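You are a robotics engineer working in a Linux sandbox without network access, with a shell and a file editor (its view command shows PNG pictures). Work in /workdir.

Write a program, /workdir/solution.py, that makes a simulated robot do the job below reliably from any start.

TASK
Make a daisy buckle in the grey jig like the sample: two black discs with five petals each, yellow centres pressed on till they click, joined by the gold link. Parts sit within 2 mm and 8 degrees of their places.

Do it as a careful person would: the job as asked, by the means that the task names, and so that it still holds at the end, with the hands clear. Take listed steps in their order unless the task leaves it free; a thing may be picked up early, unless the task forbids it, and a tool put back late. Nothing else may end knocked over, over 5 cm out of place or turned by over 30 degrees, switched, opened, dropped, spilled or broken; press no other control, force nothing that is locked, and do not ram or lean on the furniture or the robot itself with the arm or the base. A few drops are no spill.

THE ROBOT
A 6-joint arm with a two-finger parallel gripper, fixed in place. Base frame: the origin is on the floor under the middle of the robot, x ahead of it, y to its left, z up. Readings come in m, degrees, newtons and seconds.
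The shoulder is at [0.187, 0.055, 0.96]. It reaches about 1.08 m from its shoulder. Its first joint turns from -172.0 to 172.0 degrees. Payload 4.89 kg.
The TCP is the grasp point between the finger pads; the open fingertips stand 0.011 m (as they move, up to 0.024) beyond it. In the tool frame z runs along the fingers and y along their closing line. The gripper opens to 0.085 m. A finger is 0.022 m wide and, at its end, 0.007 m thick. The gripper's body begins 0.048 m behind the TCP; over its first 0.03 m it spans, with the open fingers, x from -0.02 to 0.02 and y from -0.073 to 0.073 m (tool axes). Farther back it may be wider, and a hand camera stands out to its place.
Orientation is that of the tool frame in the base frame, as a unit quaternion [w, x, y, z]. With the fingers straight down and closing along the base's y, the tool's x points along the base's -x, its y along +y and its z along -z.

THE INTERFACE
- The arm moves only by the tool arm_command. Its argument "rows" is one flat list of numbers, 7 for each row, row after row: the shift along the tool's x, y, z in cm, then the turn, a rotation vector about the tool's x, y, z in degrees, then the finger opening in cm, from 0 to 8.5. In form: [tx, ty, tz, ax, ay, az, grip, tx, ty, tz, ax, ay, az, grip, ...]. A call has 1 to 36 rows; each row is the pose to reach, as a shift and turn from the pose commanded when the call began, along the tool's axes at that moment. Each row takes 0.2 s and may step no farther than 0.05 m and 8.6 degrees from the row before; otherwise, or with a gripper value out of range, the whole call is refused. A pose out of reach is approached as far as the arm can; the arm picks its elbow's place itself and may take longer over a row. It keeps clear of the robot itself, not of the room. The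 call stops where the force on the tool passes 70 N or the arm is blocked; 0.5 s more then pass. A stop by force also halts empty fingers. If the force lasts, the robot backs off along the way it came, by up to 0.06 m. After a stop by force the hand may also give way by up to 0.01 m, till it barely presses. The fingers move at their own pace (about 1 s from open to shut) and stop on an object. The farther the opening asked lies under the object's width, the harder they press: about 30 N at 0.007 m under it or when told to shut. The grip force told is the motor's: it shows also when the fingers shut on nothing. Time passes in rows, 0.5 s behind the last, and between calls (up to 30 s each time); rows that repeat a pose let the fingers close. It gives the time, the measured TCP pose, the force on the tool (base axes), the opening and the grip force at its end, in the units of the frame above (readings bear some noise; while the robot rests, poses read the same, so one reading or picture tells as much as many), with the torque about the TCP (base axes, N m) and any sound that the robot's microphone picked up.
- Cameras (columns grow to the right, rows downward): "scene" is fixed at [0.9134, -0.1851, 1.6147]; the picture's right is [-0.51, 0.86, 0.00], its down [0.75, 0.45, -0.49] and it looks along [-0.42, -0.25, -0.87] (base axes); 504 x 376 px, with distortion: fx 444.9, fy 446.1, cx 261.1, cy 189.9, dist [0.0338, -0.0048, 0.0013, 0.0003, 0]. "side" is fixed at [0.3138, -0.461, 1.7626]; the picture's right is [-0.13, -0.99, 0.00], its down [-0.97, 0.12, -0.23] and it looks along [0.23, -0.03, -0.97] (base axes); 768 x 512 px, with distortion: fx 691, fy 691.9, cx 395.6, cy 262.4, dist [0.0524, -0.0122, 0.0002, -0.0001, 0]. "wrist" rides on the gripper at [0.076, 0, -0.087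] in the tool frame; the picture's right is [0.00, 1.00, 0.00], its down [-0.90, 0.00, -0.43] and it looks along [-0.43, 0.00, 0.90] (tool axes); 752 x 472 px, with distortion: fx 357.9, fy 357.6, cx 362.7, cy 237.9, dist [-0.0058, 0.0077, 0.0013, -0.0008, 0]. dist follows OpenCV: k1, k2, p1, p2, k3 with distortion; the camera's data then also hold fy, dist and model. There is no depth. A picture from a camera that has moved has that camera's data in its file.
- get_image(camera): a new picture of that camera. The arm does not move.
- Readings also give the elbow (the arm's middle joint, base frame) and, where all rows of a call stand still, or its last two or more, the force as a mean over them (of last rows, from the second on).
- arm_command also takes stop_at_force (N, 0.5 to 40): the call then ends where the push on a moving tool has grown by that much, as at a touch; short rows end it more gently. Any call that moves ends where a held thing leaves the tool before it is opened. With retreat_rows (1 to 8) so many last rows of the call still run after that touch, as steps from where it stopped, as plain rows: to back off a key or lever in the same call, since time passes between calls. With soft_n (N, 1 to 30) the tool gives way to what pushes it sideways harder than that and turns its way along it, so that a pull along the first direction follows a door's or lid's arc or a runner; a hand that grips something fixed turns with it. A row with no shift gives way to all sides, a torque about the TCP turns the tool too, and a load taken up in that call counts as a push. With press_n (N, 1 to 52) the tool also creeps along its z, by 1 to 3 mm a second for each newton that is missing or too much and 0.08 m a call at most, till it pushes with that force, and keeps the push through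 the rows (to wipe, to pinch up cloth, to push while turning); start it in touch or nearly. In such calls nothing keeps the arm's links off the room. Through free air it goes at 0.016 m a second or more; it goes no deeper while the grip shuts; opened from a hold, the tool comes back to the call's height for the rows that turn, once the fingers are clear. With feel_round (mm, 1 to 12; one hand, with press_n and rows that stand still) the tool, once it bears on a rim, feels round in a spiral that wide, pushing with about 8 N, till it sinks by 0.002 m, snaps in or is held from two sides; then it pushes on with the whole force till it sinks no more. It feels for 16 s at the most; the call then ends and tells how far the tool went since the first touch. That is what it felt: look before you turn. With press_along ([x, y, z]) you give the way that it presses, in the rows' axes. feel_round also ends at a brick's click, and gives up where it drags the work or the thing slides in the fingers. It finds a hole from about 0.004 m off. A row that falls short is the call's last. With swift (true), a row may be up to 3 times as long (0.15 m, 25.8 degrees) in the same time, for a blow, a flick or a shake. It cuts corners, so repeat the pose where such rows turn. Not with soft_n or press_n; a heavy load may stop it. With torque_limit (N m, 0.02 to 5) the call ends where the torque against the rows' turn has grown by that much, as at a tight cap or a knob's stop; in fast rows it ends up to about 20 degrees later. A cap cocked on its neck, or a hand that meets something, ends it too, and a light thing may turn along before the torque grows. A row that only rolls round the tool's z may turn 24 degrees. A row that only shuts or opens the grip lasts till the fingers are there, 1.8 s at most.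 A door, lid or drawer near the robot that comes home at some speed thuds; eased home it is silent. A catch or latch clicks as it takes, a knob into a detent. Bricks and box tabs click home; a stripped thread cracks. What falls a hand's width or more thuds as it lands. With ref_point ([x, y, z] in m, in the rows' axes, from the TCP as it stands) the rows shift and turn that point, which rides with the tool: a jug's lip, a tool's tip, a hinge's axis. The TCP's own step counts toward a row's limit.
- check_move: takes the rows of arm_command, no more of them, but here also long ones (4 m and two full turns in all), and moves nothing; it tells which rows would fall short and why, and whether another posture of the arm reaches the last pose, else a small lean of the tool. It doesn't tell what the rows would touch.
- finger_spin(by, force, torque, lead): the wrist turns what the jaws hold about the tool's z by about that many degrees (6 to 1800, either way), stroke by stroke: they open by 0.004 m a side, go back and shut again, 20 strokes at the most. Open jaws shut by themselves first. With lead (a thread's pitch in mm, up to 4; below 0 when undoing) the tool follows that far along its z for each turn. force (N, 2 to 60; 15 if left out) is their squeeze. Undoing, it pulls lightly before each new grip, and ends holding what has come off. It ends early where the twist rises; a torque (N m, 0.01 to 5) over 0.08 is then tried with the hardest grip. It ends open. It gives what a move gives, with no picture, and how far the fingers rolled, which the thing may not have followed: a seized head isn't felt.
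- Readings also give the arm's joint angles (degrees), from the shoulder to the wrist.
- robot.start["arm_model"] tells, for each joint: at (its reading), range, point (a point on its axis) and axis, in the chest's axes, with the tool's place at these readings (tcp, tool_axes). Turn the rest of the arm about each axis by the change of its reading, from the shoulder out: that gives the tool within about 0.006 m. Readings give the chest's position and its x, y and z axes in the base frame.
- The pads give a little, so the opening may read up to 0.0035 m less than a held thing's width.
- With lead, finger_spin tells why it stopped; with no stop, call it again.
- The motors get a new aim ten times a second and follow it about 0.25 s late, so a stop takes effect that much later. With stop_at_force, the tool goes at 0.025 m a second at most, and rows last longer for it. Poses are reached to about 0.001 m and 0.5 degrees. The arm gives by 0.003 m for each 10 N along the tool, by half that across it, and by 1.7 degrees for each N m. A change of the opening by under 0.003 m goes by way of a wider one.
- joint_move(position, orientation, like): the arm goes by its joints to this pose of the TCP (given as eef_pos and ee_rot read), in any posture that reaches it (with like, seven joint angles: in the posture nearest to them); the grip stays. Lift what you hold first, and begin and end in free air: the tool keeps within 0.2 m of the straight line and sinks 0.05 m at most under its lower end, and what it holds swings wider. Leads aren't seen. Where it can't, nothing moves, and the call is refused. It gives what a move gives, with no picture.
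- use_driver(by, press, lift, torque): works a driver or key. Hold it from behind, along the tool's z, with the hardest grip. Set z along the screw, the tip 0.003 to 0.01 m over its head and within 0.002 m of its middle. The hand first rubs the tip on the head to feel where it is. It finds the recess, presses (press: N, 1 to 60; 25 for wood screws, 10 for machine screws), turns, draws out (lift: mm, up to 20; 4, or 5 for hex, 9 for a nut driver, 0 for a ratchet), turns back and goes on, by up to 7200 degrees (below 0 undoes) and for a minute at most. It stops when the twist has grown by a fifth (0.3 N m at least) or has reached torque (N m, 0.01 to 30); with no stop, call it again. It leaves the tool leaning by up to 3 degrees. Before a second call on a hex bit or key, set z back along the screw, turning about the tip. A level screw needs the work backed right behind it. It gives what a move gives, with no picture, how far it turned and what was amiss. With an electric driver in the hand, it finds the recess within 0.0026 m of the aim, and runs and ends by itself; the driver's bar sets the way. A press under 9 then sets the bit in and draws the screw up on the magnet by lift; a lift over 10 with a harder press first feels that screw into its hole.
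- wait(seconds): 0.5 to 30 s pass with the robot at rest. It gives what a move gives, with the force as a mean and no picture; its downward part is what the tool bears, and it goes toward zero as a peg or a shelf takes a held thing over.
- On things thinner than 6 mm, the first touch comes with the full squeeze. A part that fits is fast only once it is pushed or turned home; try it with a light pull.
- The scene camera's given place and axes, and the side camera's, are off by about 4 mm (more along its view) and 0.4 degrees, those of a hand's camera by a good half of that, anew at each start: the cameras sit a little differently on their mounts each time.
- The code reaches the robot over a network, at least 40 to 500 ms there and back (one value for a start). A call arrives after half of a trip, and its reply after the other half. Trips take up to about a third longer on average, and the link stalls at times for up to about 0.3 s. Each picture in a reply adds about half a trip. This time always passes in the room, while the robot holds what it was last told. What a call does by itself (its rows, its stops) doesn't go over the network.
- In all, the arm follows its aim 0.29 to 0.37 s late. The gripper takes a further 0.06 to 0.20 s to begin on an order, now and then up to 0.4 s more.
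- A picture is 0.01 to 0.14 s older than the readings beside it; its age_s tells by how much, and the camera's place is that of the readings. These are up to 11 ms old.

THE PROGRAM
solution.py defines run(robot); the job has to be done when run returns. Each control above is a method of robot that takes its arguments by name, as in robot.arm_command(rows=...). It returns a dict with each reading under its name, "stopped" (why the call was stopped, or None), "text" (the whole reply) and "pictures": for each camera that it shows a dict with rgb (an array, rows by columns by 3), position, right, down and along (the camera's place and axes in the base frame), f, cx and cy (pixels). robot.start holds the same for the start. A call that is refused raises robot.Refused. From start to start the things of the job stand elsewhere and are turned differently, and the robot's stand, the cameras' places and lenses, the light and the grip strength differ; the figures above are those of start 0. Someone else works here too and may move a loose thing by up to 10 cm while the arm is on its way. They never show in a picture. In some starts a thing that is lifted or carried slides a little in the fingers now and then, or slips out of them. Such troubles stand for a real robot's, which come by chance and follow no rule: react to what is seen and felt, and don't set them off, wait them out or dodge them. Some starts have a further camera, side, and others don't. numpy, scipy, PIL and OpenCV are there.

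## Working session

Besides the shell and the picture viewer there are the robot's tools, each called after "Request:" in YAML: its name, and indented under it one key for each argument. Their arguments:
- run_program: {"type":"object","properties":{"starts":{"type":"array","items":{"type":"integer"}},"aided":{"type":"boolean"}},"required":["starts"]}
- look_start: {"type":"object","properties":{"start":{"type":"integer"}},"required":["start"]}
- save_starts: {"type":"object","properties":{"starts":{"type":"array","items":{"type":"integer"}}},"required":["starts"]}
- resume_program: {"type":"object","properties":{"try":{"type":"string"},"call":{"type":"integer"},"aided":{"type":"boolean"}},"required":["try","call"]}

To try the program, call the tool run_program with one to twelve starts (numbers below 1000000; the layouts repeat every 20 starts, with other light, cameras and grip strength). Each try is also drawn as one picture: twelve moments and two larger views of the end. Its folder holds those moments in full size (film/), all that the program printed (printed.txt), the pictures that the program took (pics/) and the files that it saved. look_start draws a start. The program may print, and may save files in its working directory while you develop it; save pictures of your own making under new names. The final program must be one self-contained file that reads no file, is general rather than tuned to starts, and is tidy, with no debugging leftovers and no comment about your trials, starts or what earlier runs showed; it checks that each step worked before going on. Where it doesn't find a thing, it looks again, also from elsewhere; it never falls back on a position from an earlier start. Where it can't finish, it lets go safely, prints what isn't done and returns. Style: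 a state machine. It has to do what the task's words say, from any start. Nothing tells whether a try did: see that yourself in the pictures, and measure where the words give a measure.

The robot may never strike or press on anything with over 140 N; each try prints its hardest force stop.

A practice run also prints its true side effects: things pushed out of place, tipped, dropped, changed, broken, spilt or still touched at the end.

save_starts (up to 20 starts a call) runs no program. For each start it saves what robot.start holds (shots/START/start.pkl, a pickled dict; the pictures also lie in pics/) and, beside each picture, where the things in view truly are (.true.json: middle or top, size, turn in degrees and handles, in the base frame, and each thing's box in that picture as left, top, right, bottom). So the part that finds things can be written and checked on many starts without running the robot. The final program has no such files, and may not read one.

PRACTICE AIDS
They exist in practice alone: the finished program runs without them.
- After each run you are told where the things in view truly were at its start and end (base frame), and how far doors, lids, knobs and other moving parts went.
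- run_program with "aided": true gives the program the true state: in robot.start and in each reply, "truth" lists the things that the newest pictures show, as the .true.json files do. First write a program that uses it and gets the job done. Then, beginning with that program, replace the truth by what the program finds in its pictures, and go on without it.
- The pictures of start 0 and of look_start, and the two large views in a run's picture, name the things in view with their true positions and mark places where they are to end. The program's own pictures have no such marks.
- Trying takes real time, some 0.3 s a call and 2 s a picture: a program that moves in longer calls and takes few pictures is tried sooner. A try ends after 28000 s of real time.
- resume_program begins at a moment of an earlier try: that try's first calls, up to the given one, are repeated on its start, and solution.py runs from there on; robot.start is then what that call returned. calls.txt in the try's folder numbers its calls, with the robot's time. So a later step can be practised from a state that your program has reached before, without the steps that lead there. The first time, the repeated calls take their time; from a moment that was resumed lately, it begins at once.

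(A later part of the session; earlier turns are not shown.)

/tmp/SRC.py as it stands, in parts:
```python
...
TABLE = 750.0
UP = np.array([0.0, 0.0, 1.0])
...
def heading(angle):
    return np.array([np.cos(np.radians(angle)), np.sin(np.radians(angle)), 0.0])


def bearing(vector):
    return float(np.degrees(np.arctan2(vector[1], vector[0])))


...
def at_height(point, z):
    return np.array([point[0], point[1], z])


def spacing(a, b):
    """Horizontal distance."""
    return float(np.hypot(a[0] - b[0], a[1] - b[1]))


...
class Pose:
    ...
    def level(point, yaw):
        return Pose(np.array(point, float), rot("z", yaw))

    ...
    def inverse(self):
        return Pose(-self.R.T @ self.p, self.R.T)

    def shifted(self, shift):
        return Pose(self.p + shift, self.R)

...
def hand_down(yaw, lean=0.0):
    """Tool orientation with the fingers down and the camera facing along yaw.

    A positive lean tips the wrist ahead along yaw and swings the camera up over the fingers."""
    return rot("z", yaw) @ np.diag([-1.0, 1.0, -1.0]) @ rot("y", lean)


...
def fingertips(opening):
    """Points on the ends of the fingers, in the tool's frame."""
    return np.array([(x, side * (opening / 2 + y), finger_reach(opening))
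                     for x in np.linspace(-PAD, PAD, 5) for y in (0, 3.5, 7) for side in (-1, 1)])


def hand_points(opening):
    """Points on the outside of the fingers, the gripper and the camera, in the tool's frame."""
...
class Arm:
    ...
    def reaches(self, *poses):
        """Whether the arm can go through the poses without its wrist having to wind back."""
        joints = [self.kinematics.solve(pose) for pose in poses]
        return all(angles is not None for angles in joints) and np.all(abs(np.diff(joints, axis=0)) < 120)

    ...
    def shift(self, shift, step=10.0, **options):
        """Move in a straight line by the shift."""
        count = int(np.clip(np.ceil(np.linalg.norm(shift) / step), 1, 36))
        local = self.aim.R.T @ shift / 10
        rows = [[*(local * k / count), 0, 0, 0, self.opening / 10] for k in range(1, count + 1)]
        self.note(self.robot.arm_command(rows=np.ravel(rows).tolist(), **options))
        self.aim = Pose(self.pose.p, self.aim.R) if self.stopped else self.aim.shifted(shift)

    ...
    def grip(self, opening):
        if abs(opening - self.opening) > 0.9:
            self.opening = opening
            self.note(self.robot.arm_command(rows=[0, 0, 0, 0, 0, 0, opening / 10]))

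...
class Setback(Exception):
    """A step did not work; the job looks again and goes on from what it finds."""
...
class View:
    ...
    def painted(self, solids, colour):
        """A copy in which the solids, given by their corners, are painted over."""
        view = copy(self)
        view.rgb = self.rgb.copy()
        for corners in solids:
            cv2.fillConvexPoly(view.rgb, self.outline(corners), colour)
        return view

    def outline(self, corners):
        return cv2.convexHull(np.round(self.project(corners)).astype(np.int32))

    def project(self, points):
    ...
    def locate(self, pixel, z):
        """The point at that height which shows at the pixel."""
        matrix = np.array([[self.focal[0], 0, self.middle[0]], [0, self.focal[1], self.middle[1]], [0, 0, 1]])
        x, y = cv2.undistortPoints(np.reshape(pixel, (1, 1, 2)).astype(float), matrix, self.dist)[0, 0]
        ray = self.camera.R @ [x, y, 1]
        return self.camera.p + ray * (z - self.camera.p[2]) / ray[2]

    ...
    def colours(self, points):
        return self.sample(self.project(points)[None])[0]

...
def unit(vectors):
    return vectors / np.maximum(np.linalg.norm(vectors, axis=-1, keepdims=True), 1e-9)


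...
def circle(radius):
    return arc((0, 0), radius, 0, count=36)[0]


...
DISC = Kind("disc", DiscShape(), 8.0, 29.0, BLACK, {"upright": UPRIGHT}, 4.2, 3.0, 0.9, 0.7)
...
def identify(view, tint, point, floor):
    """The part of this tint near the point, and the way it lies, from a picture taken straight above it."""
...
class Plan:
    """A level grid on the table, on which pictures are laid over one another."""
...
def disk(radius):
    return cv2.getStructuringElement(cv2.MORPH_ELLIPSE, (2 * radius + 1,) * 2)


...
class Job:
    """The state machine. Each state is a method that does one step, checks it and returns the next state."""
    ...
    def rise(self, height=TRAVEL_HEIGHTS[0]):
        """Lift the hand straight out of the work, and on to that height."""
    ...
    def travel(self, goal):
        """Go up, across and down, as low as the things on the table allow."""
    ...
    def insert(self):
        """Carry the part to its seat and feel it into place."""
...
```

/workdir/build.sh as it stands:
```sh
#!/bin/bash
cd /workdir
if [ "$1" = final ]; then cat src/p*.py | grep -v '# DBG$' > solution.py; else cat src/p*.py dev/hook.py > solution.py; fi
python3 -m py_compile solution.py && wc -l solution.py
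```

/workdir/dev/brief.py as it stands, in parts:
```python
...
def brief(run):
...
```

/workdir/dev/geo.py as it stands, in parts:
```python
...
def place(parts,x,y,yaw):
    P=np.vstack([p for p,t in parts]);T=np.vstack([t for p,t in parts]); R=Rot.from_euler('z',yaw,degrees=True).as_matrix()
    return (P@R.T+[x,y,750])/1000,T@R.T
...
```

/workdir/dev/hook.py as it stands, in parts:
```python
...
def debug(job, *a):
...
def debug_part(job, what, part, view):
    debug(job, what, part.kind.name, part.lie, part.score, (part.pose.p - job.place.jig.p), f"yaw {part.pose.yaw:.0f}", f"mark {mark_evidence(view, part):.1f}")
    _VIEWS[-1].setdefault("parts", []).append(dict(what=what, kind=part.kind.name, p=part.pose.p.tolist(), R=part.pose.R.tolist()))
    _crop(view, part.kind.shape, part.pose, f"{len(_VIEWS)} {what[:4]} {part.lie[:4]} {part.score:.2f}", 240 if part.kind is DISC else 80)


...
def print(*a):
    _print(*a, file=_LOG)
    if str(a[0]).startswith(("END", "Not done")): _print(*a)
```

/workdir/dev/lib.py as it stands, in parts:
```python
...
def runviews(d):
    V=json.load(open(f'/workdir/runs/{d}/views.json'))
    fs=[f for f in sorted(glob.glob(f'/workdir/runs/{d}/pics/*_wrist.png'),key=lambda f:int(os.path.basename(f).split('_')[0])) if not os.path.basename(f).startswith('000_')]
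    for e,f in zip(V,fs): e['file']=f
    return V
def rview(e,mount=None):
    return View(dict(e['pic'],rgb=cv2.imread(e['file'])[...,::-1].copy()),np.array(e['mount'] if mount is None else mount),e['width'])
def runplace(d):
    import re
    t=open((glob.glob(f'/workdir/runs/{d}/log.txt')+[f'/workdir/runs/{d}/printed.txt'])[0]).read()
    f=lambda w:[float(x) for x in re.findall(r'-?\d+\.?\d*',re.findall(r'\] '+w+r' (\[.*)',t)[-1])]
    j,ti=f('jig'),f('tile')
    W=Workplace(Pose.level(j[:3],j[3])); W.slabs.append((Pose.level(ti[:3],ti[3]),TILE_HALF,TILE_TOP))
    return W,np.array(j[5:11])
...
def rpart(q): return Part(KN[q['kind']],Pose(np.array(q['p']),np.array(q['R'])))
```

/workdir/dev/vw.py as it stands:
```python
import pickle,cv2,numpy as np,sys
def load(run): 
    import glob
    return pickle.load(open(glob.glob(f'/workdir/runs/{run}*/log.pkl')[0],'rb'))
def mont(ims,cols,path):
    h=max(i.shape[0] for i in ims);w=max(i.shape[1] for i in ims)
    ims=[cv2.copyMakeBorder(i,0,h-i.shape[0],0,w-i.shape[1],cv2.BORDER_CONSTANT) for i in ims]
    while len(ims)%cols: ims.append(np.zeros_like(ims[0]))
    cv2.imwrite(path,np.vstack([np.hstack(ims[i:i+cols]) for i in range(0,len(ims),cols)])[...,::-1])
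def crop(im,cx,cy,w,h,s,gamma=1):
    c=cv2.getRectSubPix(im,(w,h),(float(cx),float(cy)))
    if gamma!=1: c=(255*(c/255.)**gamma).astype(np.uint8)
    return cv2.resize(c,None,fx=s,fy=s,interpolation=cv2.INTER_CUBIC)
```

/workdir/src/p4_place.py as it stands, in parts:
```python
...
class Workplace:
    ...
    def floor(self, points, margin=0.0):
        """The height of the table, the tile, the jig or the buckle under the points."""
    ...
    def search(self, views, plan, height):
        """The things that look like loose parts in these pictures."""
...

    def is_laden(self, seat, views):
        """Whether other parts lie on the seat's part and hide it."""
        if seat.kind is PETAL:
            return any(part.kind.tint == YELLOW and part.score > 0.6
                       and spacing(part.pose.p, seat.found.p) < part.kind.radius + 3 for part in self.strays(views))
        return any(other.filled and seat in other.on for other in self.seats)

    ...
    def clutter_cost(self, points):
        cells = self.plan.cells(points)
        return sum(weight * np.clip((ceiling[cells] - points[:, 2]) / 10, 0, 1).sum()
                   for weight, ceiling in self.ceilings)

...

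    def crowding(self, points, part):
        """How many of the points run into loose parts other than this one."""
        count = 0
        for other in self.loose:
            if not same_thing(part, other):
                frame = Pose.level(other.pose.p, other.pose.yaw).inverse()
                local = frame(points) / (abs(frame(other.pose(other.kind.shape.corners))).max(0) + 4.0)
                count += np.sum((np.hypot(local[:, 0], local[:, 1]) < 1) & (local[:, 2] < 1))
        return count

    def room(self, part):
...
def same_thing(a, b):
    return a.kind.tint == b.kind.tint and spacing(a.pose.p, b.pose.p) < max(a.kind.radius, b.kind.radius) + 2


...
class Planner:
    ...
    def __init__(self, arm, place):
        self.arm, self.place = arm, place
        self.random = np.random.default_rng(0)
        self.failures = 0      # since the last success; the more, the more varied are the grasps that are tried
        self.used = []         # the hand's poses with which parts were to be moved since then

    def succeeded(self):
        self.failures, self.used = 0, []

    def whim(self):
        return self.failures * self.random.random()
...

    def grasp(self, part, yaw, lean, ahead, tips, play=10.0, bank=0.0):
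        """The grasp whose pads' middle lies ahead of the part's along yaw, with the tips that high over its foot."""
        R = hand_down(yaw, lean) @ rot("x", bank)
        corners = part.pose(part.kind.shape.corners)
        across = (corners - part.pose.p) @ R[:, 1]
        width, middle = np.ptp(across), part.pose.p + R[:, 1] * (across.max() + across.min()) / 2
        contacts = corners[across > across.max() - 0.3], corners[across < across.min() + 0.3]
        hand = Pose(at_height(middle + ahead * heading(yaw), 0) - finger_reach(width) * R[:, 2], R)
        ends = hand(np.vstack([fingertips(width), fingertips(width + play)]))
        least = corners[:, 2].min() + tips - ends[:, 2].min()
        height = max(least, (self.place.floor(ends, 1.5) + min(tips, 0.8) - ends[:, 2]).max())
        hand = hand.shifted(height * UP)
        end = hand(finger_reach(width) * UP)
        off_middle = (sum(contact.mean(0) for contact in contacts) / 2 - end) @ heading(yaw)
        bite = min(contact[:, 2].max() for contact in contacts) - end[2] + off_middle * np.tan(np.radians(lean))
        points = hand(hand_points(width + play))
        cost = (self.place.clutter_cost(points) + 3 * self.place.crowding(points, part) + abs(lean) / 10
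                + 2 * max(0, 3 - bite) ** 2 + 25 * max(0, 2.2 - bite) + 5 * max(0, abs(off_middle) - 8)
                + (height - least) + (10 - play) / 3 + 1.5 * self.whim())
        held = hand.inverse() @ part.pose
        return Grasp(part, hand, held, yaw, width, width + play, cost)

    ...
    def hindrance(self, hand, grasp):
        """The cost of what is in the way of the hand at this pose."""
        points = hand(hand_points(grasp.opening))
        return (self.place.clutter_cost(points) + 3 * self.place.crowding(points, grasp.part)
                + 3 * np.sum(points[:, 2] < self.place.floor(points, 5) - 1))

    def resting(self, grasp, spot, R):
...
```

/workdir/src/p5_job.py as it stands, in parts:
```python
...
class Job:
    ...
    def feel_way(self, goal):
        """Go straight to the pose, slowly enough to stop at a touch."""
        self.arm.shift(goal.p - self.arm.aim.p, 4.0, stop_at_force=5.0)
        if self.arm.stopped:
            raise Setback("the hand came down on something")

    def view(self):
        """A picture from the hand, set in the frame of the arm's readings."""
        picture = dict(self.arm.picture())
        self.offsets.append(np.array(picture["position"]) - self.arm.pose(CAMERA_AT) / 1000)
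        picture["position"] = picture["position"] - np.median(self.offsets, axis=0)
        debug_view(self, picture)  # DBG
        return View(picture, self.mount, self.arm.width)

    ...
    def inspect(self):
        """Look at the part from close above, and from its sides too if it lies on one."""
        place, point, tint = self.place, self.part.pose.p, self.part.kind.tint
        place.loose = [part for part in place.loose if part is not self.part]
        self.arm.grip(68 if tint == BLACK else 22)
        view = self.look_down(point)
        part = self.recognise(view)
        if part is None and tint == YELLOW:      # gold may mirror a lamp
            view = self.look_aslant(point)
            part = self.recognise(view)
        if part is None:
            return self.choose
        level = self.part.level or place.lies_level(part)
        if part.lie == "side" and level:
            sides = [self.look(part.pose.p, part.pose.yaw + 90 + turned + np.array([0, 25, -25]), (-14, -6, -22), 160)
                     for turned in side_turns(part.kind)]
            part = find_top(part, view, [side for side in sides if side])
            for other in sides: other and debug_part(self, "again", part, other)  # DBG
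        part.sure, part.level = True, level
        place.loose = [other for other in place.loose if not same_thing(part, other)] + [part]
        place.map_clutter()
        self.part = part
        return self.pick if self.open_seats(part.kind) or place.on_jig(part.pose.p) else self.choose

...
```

View /workdir/v/b.png

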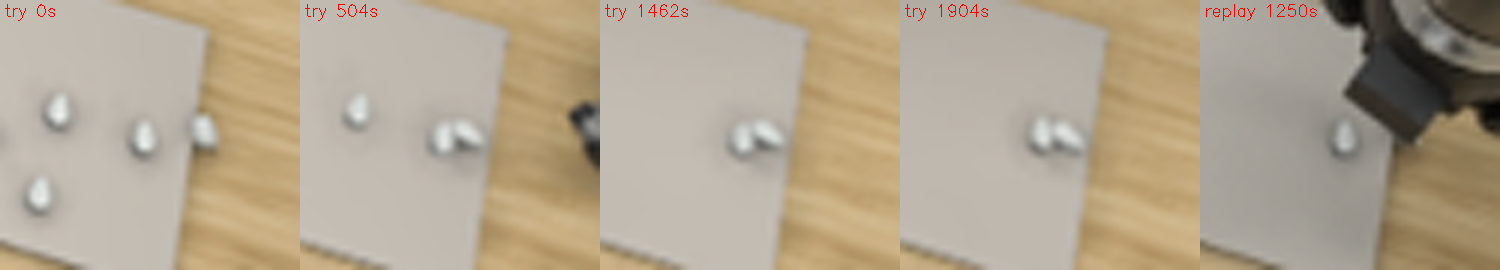

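```bash
cd /workdir && cp -r src src_old5 && cat > /tmp/ed9.py <<'E'
def sub(f, old, new):
    s = open(f).read(); assert s.count(old) == 1, (f, old, s.count(old)); open(f, 'w').write(s.replace(old, new))
P4, P5 = '/workdir/src/p4_place.py', '/workdir/src/p5_job.py'
# ---- edits
sub(P4, '''    def is_laden(self, seat, views):''', '''    def neighbours(self, view, part):
        """The parts that lie so close to this one that they merge with it in pictures from afar."""
        middle, corners, radius = part.pose.p, part.kind.shape.corners, part.kind.radius
        ground = np.median(view.colours(at_height(middle, self.floor(middle)) + circle(radius + 3)), axis=0)
        rest = view.painted([part.pose(corners + unit(corners))], (0.8 * ground).tolist())
        found = self.search([rest], Plan(middle, (radius + 40,) * 2, 1.5), middle[2] - TABLE)
        return [other for other in found if other.score > 0.5 and 8 < spacing(other.pose.p, middle) < radius + 20]

    def is_laden(self, seat, views):''')
sub(P4, '''    def crowding(self, points, part):
        """How many of the points run into loose parts other than this one."""
        count = 0
        for other in self.loose:
            if not same_thing(part, other):
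                frame = Pose.level(other.pose.p, other.pose.yaw).inverse()
                local = frame(points) / (abs(frame(other.pose(other.kind.shape.corners))).max(0) + 4.0)
                count += np.sum((np.hypot(local[:, 0], local[:, 1]) < 1) & (local[:, 2] < 1))
        return count
''', '''    def crowding(self, points):
        """How many of the points come close to loose parts; those that run into one count twice."""
        count = 0
        for part in self.loose:
            frame = Pose.level(part.pose.p, part.pose.yaw).inverse()
            half = abs(frame(part.pose(part.kind.shape.corners))).max(0)
            x, y, z = (frame(points)[:, None] / [half + 4.0, half + 1.0]).T
            count += np.sum((np.hypot(x, y) < 1) & (z < 1))
        return count
''')
sub(P4, '''since then

    def succeeded(self):
        self.failures, self.used = 0, []
''', '''since then
        self.bumps = []        # the fingertips each time that they have come down on something since then

    def succeeded(self):
        self.failures, self.used, self.bumps = 0, [], []
''')
sub(P4, '''    def grasp(self, part, yaw,''', '''    def obstruction(self, points):
        """The cost of what is seen, and of what has been felt, to be in the way of the points."""
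        cost = self.place.clutter_cost(points) + 3 * self.place.crowding(points)
        for tips in self.bumps:
            x, y, z = (points[:, None] - tips).T
            cost += 12 * np.any((np.hypot(x, y) < 3.5) & (z < 0), axis=1).mean()
        return cost

    def grasp(self, part, yaw,''')
sub(P4, '''        points = hand(hand_points(width + play))
        cost = (self.place.clutter_cost(points) + 3 * self.place.crowding(points, part) + abs(lean) / 10
''', '''        cost = (self.obstruction(hand(hand_points(width + play))) + self.place.crowding(hand(fingertips(width)))
''')
sub(P4, '''                + (height - least) + (10 - play) / 3''', '''                + abs(lean) / 10 + (height - least) + (10 - play) / 3''')
sub(P4, '''        return (self.place.clutter_cost(points) + 3 * self.place.crowding(points, grasp.part)
                + 3 * np.sum(points[:, 2] < self.place.floor(points, 5) - 1))
''', '''        return self.obstruction(points) + 3 * np.sum(points[:, 2] < self.place.floor(points, 5) - 1)
''')
sub(P5, '''        if self.arm.stopped:
            raise Setback("the hand came down''', '''        if self.arm.stopped:
            self.planner.bumps.append(self.arm.pose(fingertips(self.arm.width)))
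            raise Setback("the hand came down''')
sub(P5, '''        place.loose = [other for other in place.loose if not same_thing(part, other)] + [part]
''', '''        group = [part] + place.neighbours(view, part)
        for other in group[1:]: debug_part(self, f"neighbour {spacing(other.pose.p, part.pose.p):.1f}", other, view)  # DBG
        place.loose = [other for other in place.loose if not any(same_thing(near, other) for near in group)] + group
''')
E
python3 /tmp/ed9.py && ./build.sh && for d in runs/*; do n=$(ls $d/pics 2>/dev/null | wc -l); [ $n -gt 0 ] && echo $d $n; done | tail; ls runs | grep -c .; ls runs/016_start* -d | head -3; ls runs/016_start0 2>/dev/null | head -5; cat dev/drop.py; cat dev/brief.py
```

```text
1755 solution.py
runs/002_start8 1
runs/027_start229 104
runs/028_start229 4
runs/029_start229 4
117
runs/016_start11
runs/016_start13
runs/016_start14


# ---- practice only: let go of parts over the jig, to try the recovery
_insert = Job.insert
_RNG = None
_COUNT = {}


def insert(self):
    global _RNG
    if _RNG is None:
        _RNG = np.random.default_rng(int(abs(self.mount[0]) * 1e6))
        _COUNT["when"] = {("disc", int(_RNG.integers(1, 4))), ("petal", int(_RNG.integers(3, 7))), ("petal", int(_RNG.integers(8, 11))),
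                          ("petal", 12), ("centre", int(_RNG.integers(1, 3))), ("link", 1)}
    name = self.part.kind.name
    _COUNT[name] = _COUNT.get(name, 0) + 1
    if (name, _COUNT[name]) in _COUNT["when"]:
        off = _RNG.uniform(0, 22) * heading(_RNG.uniform(0, 360)); h = _RNG.uniform(16, 30)
        self.travel(self.transfer.release.shifted(off + h * UP))
        self.arm.grip(self.transfer.grasp.width + 8); self.arm.grip(0)
        debug(self, "DROP", name, self.arm.pose(self.transfer.grasp.held.p) - self.place.jig.p)
    return _insert(self)


Job.insert = insert
import sys,re,glob
# compact log: one line per inspection;  usage: brief.py RUN [all]
def brief(run):
    out=[];cur='';last=''
    num=lambda s:[float(x) for x in re.findall(r'-?\d+\.?\d*',s)]
    for l in open(f'{run}/log.txt' if glob.glob(f'{run}/log.txt') else f'{run}/printed.txt'):
        l=l.rstrip()
        m=re.match(r'\[(\d+)\] (.*)',l); n,b=(m.group(1),m.group(2)) if m else ('',l)
        w=b.split()
        if b.startswith('inspect'):
            out.append(cur); v=num(b[b.index('['):]); cur=f'{n}: {w[2][0]} {w[3][:4]} {w[4]} ({v[0]:.0f},{v[1]:.0f})y{v[3]:.0f}'+('' if w[1]=='True' else ' NOSHOW'); last=''
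        elif b.startswith('again'):
            v=num(b[b.index('['):]); s=f' >{w[3]} y{v[3]:.0f} m'
            cur+=('' if s==last else s)+f'{v[4]:+.0f}'; last=s
        elif b.startswith('plan'): cur+=f' | {w[1]} l{w[3]} c{float(w[5]):.0f} w{float(w[7]):.0f}'
        elif b.startswith('pre '): cur+=f' pre {w[9]}/{w[4]}'
        elif b.startswith('grip'): cur+=' g'+w[1][:-1]
        elif b.startswith('hand'): v=num(b); cur+=f' hand {v[1]:.1f},{v[2]:.1f},{v[4]:.0f} s{v[6]:.2f} feel'
        elif b.startswith('feel'): cur+=f' {num(b[b.index(" to "):])[2]:.1f}'
        elif b.startswith('Setback'): cur+=' !!'+b[8:58]
        elif b.startswith('STATE survey'): cur+=' SURVEY'
        elif b.startswith('press'): cur+=' press '+w[1]+b[-9:]
        elif '!!' in b: cur+=' '+' '.join(x for x in w if '!!' in x)
        elif b.startswith('stray'): v=num(b); cur+=f' [stray {w[1][0]} {v[0]:.2f} {v[1]:.0f},{v[2]:.0f}]'
        elif b.startswith(('DROP','jig','END','Not done','Traceback')): cur+=' ['+b[:60]+']'
    out.append(cur)
    return out
def plain(l): return re.match(r'\d+: . upri \S+ \S+ \| seat l\S+ c[0-4] \S+ pre \S+ g\S+ hand \S+ s\S+ feel( \S+){1,4}( press \S+)?$',l) and '!!' not in l
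for run in sorted(glob.glob(f'/workdir/runs/{sys.argv[1]}*')):
    out=brief(run); print('==',run.split('/')[-1],len(out))
    print('\n'.join(l for l in out if len(sys.argv)>2 or not (plain(l) or l.startswith(' [jig') and len(l)<66)))
```

```bash
cd /workdir && cat > dev/push.py <<'E'


# ---- practice only: push pairs of parts together
_measure_jig = Job.measure_jig


def measure_jig(self):
    _measure_jig(self)
    place, arm = self.place, self.arm
    parts = [p for p in place.loose if p.kind is not DISC and p.score > 0.55 and p.pose.p[0] < place.jig.p[0] + 45]
    pairs = sorted(((spacing(a.pose.p, b.pose.p), i, j) for i, a in enumerate(parts) for j, b in enumerate(parts) if a.pose.p[0] < b.pose.p[0]))
    done = set()
    for d, i, j in pairs:
        a, b = parts[i].pose.p, parts[j].pose.p
        way = unit(at_height(b - a, 0))
        line = np.linspace(a - 32 * way, b + 12 * way, 20)
        floors = place.floor(line, 0)
        others = [p.pose.p for k, p in enumerate(parts) if k not in (i, j)]
        if d > 75 or {i, j} & done or len(done) >= 8 or floors[6:].min() != place.floor(line, 12).max() or min(spacing(o, q) for o in others for q in line) < 21:
            continue
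        hands = [Pose(at_height(a - 22 * way, floors.max() + 2 + 24), hand_down(bearing(way) + s)) for s in (90, -90)]
        hands = [h for h in hands if arm.reaches(h, h.shifted(d * way), h.shifted(25 * UP))]
        if not hands:
            continue
        hand = min(hands, key=lambda h: place.clutter_cost(h.shifted(d * way)(hand_points(0))))
        if place.clutter_cost(hand.shifted(d * way)(hand_points(0))) > 1:
            continue
        done |= {i, j}
        arm.grip(0); self.travel(hand.shifted(25 * UP)); arm.shift(-25 * UP, 5.0)
        arm.shift(d * way, 3.0); arm.shift(-4 * way); self.rise()
        debug(self, "DROP pushed", parts[i].kind.name, parts[j].kind.name, np.round(b - place.jig.p)[:2])
    return self.survey


Job.measure_jig = measure_jig
E
cat > dev/t_nb.py <<'E'
import sys; sys.path.insert(0,'/workdir/dev')
exec(open('/workdir/dev/lib.py').read())
V=runviews('027_start229'); W,m=runplace('027_start229')
rng=np.random.default_rng(0); ims=[]
for n,e in enumerate(V):
    for q in e.get('parts',[]):
        if not q['what'].startswith('inspect True'): continue
        p=rpart(q); v=rview(e); t=time.time()
        print(n,p.kind.name,'alone:',[(o.kind.name,round(o.score,2),round(spacing(o.pose.p,p.pose.p),1)) for o in W.neighbours(v,p)],round(time.time()-t,2))
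        if n==22: continue
        res=[]
        for k in range(8):
            v=rview(e); c=v.project(p.pose.p)
            mask=np.zeros(v.rgb.shape[:2],np.float32); cv2.fillConvexPoly(mask,v.outline(p.pose(p.kind.shape.corners)),1)
            ang,d=rng.uniform(0,360),heading(rng.uniform(0,360))[:2]
            for r in range(12,70):
                M=cv2.getRotationMatrix2D(tuple(c),ang,1); M[:,2]+=r*d
                m2=cv2.warpAffine(mask,M,mask.shape[::-1])
                if (m2*mask).sum()<3: break
            m3=cv2.GaussianBlur(cv2.dilate(m2,disk(3)),(0,0),1.5)*(1-mask)
            v.rgb=v.rgb*(1-m3[...,None])+cv2.warpAffine(v.rgb,M,mask.shape[::-1])*m3[...,None]
            tp=v.locate(c+r*d,p.pose.p[2])
            f=identify(v,p.kind.tint,(p.pose.p+tp)/2,W.floor)
            first,second=sorted((p.pose.p,tp),key=lambda x:spacing(x,f.pose.p))
            N=W.neighbours(v,f)
            res.append(f"{f.lie[:2]}{f.score:.2f}/{spacing(first,f.pose.p):.1f}:"+','.join(f"{o.kind.name[0]}{o.score:.2f}/{spacing(o.pose.p,second):.1f}" for o in N))
        print('   ',res)
E
python3 dev/t_nb.py
```

```text
22 petal alone: [] 0.02
24 petal alone: [] 0.01
    ['up0.95/0.1:p0.77/0.4', 'up0.93/0.2:p0.76/0.5', 'up0.91/0.1:p0.78/0.6', 'up0.94/0.0:p0.80/0.5', 'up0.82/0.5:p0.75/0.7', 'up0.90/0.2:p0.77/0.5', 'up0.94/0.2:p0.80/0.1', 'up0.96/0.1:p0.74/0.6']
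29 petal alone: [] 0.0
    ['up0.96/0.0:p0.69/0.6', 'up0.94/0.0:p0.74/0.1', 'up0.92/0.1:p0.75/0.4', 'up0.94/0.0:', 'up0.93/0.0:p0.71/0.3', 'up0.89/0.2:p0.75/0.2', 'up0.93/0.0:p0.52/0.5', 'up0.92/0.0:p0.66/0.7']
33 centre alone: [] 0.01
    ['up0.97/0.0:c0.79/0.2', 'up0.98/0.0:c0.83/0.4', 'up0.86/0.3:c0.84/0.5', 'up0.89/0.1:c0.83/0.5', 'up0.97/0.0:c0.81/0.7', 'up0.89/0.0:c0.83/0.4', 'up0.86/0.2:c0.83/0.6', 'up0.96/0.0:c0.81/0.3']
37 centre alone: [] 0.01
    ['up0.95/0.1:c0.82/0.2', 'up0.97/0.0:c0.82/0.3', 'up0.91/0.1:c0.84/0.2', 'up0.98/0.0:c0.83/0.4', 'up0.96/0.0:c0.79/0.3', 'up0.97/0.0:c0.81/0.3', 'up0.98/0.0:c0.82/0.5', 'up0.96/0.0:c0.81/0.4']
39 centre alone: [] 0.01
    ['up0.83/0.0:c0.77/0.6', 'up0.93/0.0:c0.78/0.6', 'up0.83/0.2:c0.84/0.0', 'up0.93/0.0:c0.78/0.5', 'up0.83/0.0:c0.79/0.2', 'up0.61/0.0:c0.82/0.3', 'up0.92/0.0:c0.80/0.6', 'up0.64/0.4:c0.77/0.2']
45 link alone: [] 0.01
    ['up0.69/0.7:', 'up0.68/0.5:l0.52/0.4', 'up0.51/1.2:l0.53/1.2', 'up0.66/0.6:l0.53/0.8', 'up0.64/0.6:l0.50/1.1', 'up0.76/0.7:', 'up0.46/9.3:c0.59/16.9', 'up0.70/0.7:l0.52/0.6']
```

```bash
cd /workdir && ./build.sh && cat dev/push.py >> solution.py && python3 -m py_compile solution.py && python3 - <<'E'
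s=open('/workdir/dev/brief.py').read()
s=s.replace("        elif b.startswith('plan')","        elif b.startswith('neighbour'): cur+=f' NB({w[2][0]} {w[1]} {w[4]})'\n        elif b.startswith('plan')")
open('/workdir/dev/brief.py','w').write(s)
E
```

```text
1755 solution.py
```

Request:
run_program:
  starts: [216,217,221,224,226,229]

```text
start 216: the program ran to its end; ended at 989 s after 770 calls; force stops 0; side effects: none; picture: runs/030_start216/film.png
truly, at the start (base frame, m): black buckle disc middle [0.444, -0.776, 0.757], turned 173.0 degrees; white petal middle [0.427, -0.245, 0.755], turned -51.0 degrees; white petal middle [0.487, -0.266, 0.761], turned -7.0 degrees; white petal middle [0.428, -0.305, 0.755], turned 128.0 degrees; white petal middle [0.476, -0.427, 0.755], turned 75.0 degrees; white petal middle [0.527, -0.202, 0.761], turned -118.0 degrees; black buckle disc middle [0.56, -0.665, 0.757], turned 58.0 degrees; white petal middle [0.52, -0.265, 0.761], turned -56.0 degrees; white petal middle [0.539, -0.314, 0.761], turned 13.0 degrees; white petal middle [0.512, -0.367, 0.761], turned -126.0 degrees; white petal middle [0.572, -0.2, 0.761], turned -64.0 degrees; white petal middle [0.655, -0.312, 0.755], turned 44.0 degrees; gold link middle [0.458, -0.486, 0.754], turned 67.0 degrees; yellow daisy centre middle [0.609, -0.292, 0.762], turned -145.0 degrees; yellow daisy centre middle [0.633, -0.351, 0.756], turned -95.0 degrees
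truly, at the end (base frame, m): black buckle disc middle [0.585, -0.548, 0.765], turned 91.0 degrees; white petal middle [0.602, -0.558, 0.769], turned -17.0 degrees; white petal middle [0.584, -0.45, 0.769], turned 91.0 degrees; white petal middle [0.575, -0.539, 0.769], turned 128.0 degrees; white petal middle [0.595, -0.54, 0.769], turned 55.0 degrees; white petal middle [0.569, -0.559, 0.769], turned -161.0 degrees; black buckle disc middle [0.585, -0.473, 0.765], turned -90.0 degrees; white petal middle [0.575, -0.481, 0.769], turned -125.0 degrees; white petal middle [0.594, -0.481, 0.769], turned -53.0 degrees; white petal middle [0.586, -0.57, 0.769], turned -89.0 degrees; white petal middle [0.568, -0.463, 0.769], turned 163.0 degrees; white petal middle [0.601, -0.463, 0.769], turned 19.0 degrees; gold link middle [0.584, -0.511, 0.767], turned 88.0 degrees; yellow daisy centre middle [0.585, -0.553, 0.773], turned -140.0 degrees; yellow daisy centre middle [0.585, -0.468, 0.773], turned -25.0 degrees; dial middle [0.705, -0.695, 0.798], turned to 0.0 degrees (shut 0.0, open 355.0)
truly, parts that move: dial turns from 0 (shut) to 355 (open) degrees: 0 at the start, 0 to 0 on the way, 0 at the end
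END setbacks 3 transfers 26 pictures 131

start 217: the program ran to its end; ended at 759 s after 590 calls; force stops 0; side effects: none; picture: runs/030_start217/film.png
truly, at the start (base frame, m): black buckle disc middle [0.563, -0.498, 0.757], turned -66.0 degrees; white petal middle [0.675, 0.059, 0.755], turned -107.0 degrees; white petal middle [0.601, -0.107, 0.761], turned -139.0 degrees; white petal middle [0.523, -0.183, 0.755], turned -144.0 degrees; white petal middle [0.578, -0.228, 0.761], turned 161.0 degrees; white petal middle [0.532, -0.051, 0.755], turned 27.0 degrees; black buckle disc middle [0.683, -0.501, 0.757], turned 18.0 degrees; white petal middle [0.646, -0.129, 0.761], turned 3.0 degrees; white petal middle [0.647, -0.177, 0.761], turned 14.0 degrees; white petal middle [0.656, -0.217, 0.761], turned 98.0 degrees; white petal middle [0.657, -0.003, 0.755], turned 85.0 degrees; white petal middle [0.743, -0.122, 0.755], turned -163.0 degrees; gold link middle [0.568, -0.303, 0.754], turned 176.0 degrees; yellow daisy centre middle [0.719, -0.191, 0.762], turned 100.0 degrees; yellow daisy centre middle [0.692, -0.242, 0.762], turned 51.0 degrees; petal tile middle [0.648, -0.153, 0.753], turned -88.0 degrees
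truly, at the end (base frame, m): black buckle disc middle [0.685, -0.398, 0.765], turned 89.0 degrees; white petal middle [0.701, -0.409, 0.769], turned -19.0 degrees; white petal middle [0.675, -0.331, 0.769], turned -127.0 degrees; white petal middle [0.694, -0.331, 0.769], turned -55.0 degrees; white petal middle [0.684, -0.301, 0.769], turned 89.0 degrees; white petal middle [0.694, -0.39, 0.769], turned 53.0 degrees; black buckle disc middle [0.684, -0.323, 0.765], turned -90.0 degrees; white petal middle [0.684, -0.42, 0.769], turned -91.0 degrees; white petal middle [0.674, -0.389, 0.769], turned 125.0 degrees; white petal middle [0.7, -0.312, 0.769], turned 19.0 degrees; white petal middle [0.668, -0.312, 0.769], turned 162.0 degrees; white petal middle [0.668, -0.408, 0.769], turned -163.0 degrees; gold link middle [0.685, -0.361, 0.767], turned 90.0 degrees; yellow daisy centre middle [0.684, -0.403, 0.773], turned 127.0 degrees; yellow daisy centre middle [0.684, -0.317, 0.773], turned 63.0 degrees; rinse glass middle [0.838, -0.44, 0.796], turned 90.0 degrees
truly, parts that move: dial turns from 0 (shut) to 355 (open) degrees: 0 at the start, 0 to 0 on the way, 0 at the end
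END setbacks 1 transfers 19 pictures 116

start 221: the program ran to its end; ended at 778 s after 573 calls; force stops 0; side effects: none; picture: runs/030_start221/film.png
truly, at the start (base frame, m): black buckle disc middle [0.521, -0.636, 0.757], turned -180.0 degrees; white petal middle [0.594, -0.089, 0.755], turned -107.0 degrees; white petal middle [0.47, -0.172, 0.755], turned -157.0 degrees; white petal middle [0.473, -0.27, 0.755], turned 84.0 degrees; white petal middle [0.478, -0.436, 0.755], turned 15.0 degrees; white petal middle [0.638, -0.106, 0.755], turned 146.0 degrees; black buckle disc middle [0.619, -0.62, 0.757], turned -78.0 degrees; white petal middle [0.599, -0.226, 0.761], turned 8.0 degrees; white petal middle [0.604, -0.274, 0.761], turned 19.0 degrees; white petal middle [0.608, -0.322, 0.761], turned 16.0 degrees; white petal middle [0.665, -0.176, 0.761], turned -151.0 degrees; white petal middle [0.651, -0.222, 0.761], turned 9.0 degrees; gold link middle [0.525, -0.515, 0.754], turned 96.0 degrees; yellow daisy centre middle [0.701, -0.257, 0.756], turned -168.0 degrees; yellow daisy centre middle [0.707, -0.471, 0.756], turned 19.0 degrees; petal tile middle [0.602, -0.25, 0.753], turned -83.0 degrees
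truly, at the end (base frame, m): black buckle disc middle [0.634, -0.423, 0.765], turned -90.0 degrees; white petal middle [0.651, -0.508, 0.769], turned -17.0 degrees; white petal middle [0.644, -0.431, 0.769], turned -55.0 degrees; white petal middle [0.636, -0.52, 0.769], turned -88.0 degrees; white petal middle [0.645, -0.489, 0.769], turned 55.0 degrees; white petal middle [0.65, -0.411, 0.769], turned 18.0 degrees; black buckle disc middle [0.635, -0.498, 0.765], turned 91.0 degrees; white petal middle [0.625, -0.489, 0.769], turned 126.0 degrees; white petal middle [0.619, -0.509, 0.769], turned -161.0 degrees; white petal middle [0.634, -0.401, 0.769], turned 91.0 degrees; white petal middle [0.624, -0.432, 0.769], turned -126.0 degrees; white petal middle [0.618, -0.413, 0.769], turned 162.0 degrees; gold link middle [0.634, -0.46, 0.767], turned 90.0 degrees; yellow daisy centre middle [0.634, -0.417, 0.773], turned 175.0 degrees; yellow daisy centre middle [0.635, -0.503, 0.773], turned 9.0 degrees; rinse glass middle [0.788, -0.54, 0.796], turned 90.0 degrees
truly, parts that move: dial turns from 0 (shut) to 355 (open) degrees: 0 at the start, 0 to 0 on the way, 0 at the end
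END setbacks 1 transfers 18 pictures 101

start 224: the program ran to its end; ended at 788 s after 628 calls; force stops 0; side effects: none; picture: runs/030_start224/film.png
truly, at the start (base frame, m): black buckle disc middle [0.606, -0.522, 0.757], turned 159.0 degrees; white petal middle [0.651, -0.059, 0.755], turned -36.0 degrees; white petal middle [0.574, -0.145, 0.755], turned 48.0 degrees; white petal middle [0.651, -0.207, 0.761], turned -104.0 degrees; white petal middle [0.651, -0.286, 0.761], turned 48.0 degrees; white petal middle [0.695, -0.107, 0.761], turned 120.0 degrees; black buckle disc middle [0.717, -0.558, 0.757], turned -64.0 degrees; white petal middle [0.673, -0.164, 0.761], turned -77.0 degrees; white petal middle [0.689, -0.214, 0.761], turned 13.0 degrees; white petal middle [0.707, -0.269, 0.761], turned -56.0 degrees; white petal middle [0.755, -0.003, 0.755], turned 156.0 degrees; white petal middle [0.741, -0.166, 0.761], turned 4.0 degrees; gold link middle [0.658, -0.407, 0.754], turned -80.0 degrees; yellow daisy centre middle [0.797, -0.14, 0.756], turned 90.0 degrees; yellow daisy centre middle [0.798, -0.234, 0.756], turned 118.0 degrees
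truly, at the end (base frame, m): black buckle disc middle [0.735, -0.372, 0.765], turned -89.0 degrees; white petal middle [0.751, -0.458, 0.769], turned -18.0 degrees; white petal middle [0.725, -0.381, 0.769], turned -124.0 degrees; white petal middle [0.719, -0.458, 0.769], turned -161.0 degrees; white petal middle [0.725, -0.438, 0.769], turned 126.0 degrees; white petal middle [0.718, -0.362, 0.769], turned 163.0 degrees; black buckle disc middle [0.735, -0.447, 0.765], turned 90.0 degrees; white petal middle [0.745, -0.381, 0.769], turned -53.0 degrees; white petal middle [0.745, -0.438, 0.769], turned 54.0 degrees; white petal middle [0.734, -0.469, 0.769], turned -90.0 degrees; white petal middle [0.751, -0.361, 0.769], turned 19.0 degrees; white petal middle [0.734, -0.35, 0.769], turned 91.0 degrees; gold link middle [0.735, -0.409, 0.767], turned -92.0 degrees; yellow daisy centre middle [0.735, -0.367, 0.773], turned 88.0 degrees; yellow daisy centre middle [0.735, -0.452, 0.773], turned 83.0 degrees; dial middle [0.855, -0.595, 0.798], turned to 0.0 degrees (shut 0.0, open 355.0)
truly, parts that move: dial turns from 0 (shut) to 355 (open) degrees: 0 at the start, 0 to 0 on the way, 0 at the end
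END setbacks 2 transfers 19 pictures 112

start 226: the program ran to its end; ended at 978 s after 722 calls; force stops 0; side effects: none; picture: runs/030_start226/film.png
truly, at the start (base frame, m): black buckle disc middle [0.459, -0.406, 0.757], turned 28.0 degrees; white petal middle [0.459, 0.001, 0.755], turned -79.0 degrees; white petal middle [0.413, -0.097, 0.755], turned 51.0 degrees; white petal middle [0.482, -0.258, 0.755], turned -100.0 degrees; white petal middle [0.486, -0.171, 0.761], turned 46.0 degrees; white petal middle [0.56, -0.054, 0.761], turned 3.0 degrees; black buckle disc middle [0.519, -0.514, 0.757], turned -81.0 degrees; white petal middle [0.528, -0.077, 0.761], turned -78.0 degrees; white petal middle [0.569, -0.161, 0.761], turned 113.0 degrees; white petal middle [0.564, -0.219, 0.761], turned 140.0 degrees; white petal middle [0.595, -0.022, 0.759], turned 87.0 degrees; white petal middle [0.595, -0.082, 0.761], turned -37.0 degrees; gold link middle [0.434, -0.303, 0.754], turned 46.0 degrees; yellow daisy centre middle [0.653, -0.161, 0.756], turned -113.0 degrees; yellow daisy centre middle [0.62, -0.264, 0.756], turned 109.0 degrees; petal tile middle [0.556, -0.126, 0.753], turned -93.0 degrees
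truly, at the end (base frame, m): black buckle disc middle [0.584, -0.397, 0.765], turned 90.0 degrees; white petal middle [0.594, -0.33, 0.769], turned -55.0 degrees; white petal middle [0.594, -0.388, 0.769], turned 55.0 degrees; white petal middle [0.6, -0.407, 0.769], turned -16.0 degrees; white petal middle [0.586, -0.299, 0.769], turned 89.0 degrees; white petal middle [0.575, -0.33, 0.769], turned -128.0 degrees; black buckle disc middle [0.585, -0.322, 0.765], turned -91.0 degrees; white petal middle [0.575, -0.389, 0.769], turned 125.0 degrees; white petal middle [0.569, -0.311, 0.769], turned 162.0 degrees; white petal middle [0.569, -0.408, 0.769], turned -161.0 degrees; white petal middle [0.601, -0.312, 0.769], turned 17.0 degrees; white petal middle [0.585, -0.419, 0.769], turned -88.0 degrees; gold link middle [0.584, -0.36, 0.767], turned 90.0 degrees; yellow daisy centre middle [0.585, -0.317, 0.773], turned -100.0 degrees; yellow daisy centre middle [0.584, -0.403, 0.773], turned -140.0 degrees; rinse glass middle [0.738, -0.44, 0.796], turned 90.0 degrees
truly, parts that move: dial turns from 0 (shut) to 355 (open) degrees: 0 at the start, 0 to 0 on the way, 0 at the end
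END setbacks 2 transfers 22 pictures 131

start 229: the program ran to its end; ended at 1185 s after 696 calls; force stops 0; side effects: none; picture: runs/030_start229/film.png
truly, at the start (base frame, m): black buckle disc middle [0.625, -0.725, 0.757], turned 125.0 degrees; white petal middle [0.672, -0.235, 0.759], turned 33.0 degrees; white petal middle [0.594, -0.435, 0.755], turned 136.0 degrees; white petal middle [0.566, -0.392, 0.755], turned -110.0 degrees; white petal middle [0.602, -0.563, 0.755], turned 64.0 degrees; white petal middle [0.689, -0.268, 0.761], turned 7.0 degrees; black buckle disc middle [0.733, -0.717, 0.757], turned -58.0 degrees; white petal middle [0.689, -0.316, 0.761], turned 2.0 degrees; white petal middle [0.718, -0.353, 0.761], turned -159.0 degrees; white petal middle [0.663, -0.477, 0.755], turned 0.0 degrees; white petal middle [0.797, -0.298, 0.755], turned -153.0 degrees; white petal middle [0.741, -0.316, 0.761], turned 4.0 degrees; gold link middle [0.648, -0.571, 0.754], turned 144.0 degrees; yellow daisy centre middle [0.803, -0.362, 0.756], turned 46.0 degrees; yellow daisy centre middle [0.827, -0.546, 0.756], turned 112.0 degrees; petal tile middle [0.69, -0.34, 0.753], turned -88.0 degrees
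truly, at the end (base frame, m): black buckle disc middle [0.735, -0.597, 0.765], turned 90.0 degrees; white petal middle [0.745, -0.589, 0.769], turned 54.0 degrees; white petal middle [0.718, -0.608, 0.769], turned -164.0 degrees; white petal middle [0.735, -0.619, 0.769], turned -90.0 degrees; white petal middle [0.744, -0.53, 0.769], turned -56.0 degrees; white petal middle [0.725, -0.589, 0.769], turned 127.0 degrees; black buckle disc middle [0.734, -0.522, 0.765], turned -90.0 degrees; white petal middle [0.734, -0.5, 0.769], turned 90.0 degrees; white petal middle [0.724, -0.53, 0.769], turned -127.0 degrees; white petal middle [0.751, -0.511, 0.769], turned 17.0 degrees; white petal middle [0.751, -0.607, 0.769], turned -18.0 degrees; white petal middle [0.718, -0.511, 0.769], turned 163.0 degrees; gold link middle [0.734, -0.559, 0.767], turned 93.0 degrees; yellow daisy centre middle [0.734, -0.517, 0.773], turned 31.0 degrees; yellow daisy centre middle [0.735, -0.602, 0.773], turned 8.0 degrees; dial middle [0.855, -0.745, 0.798], turned to 0.0 degrees (shut 0.0, open 355.0)
truly, parts that move: dial turns from 0 (shut) to 355 (open) degrees: 0 at the start, 0 to 0 on the way, 0 at the end
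END setbacks 2 transfers 22 pictures 106
```

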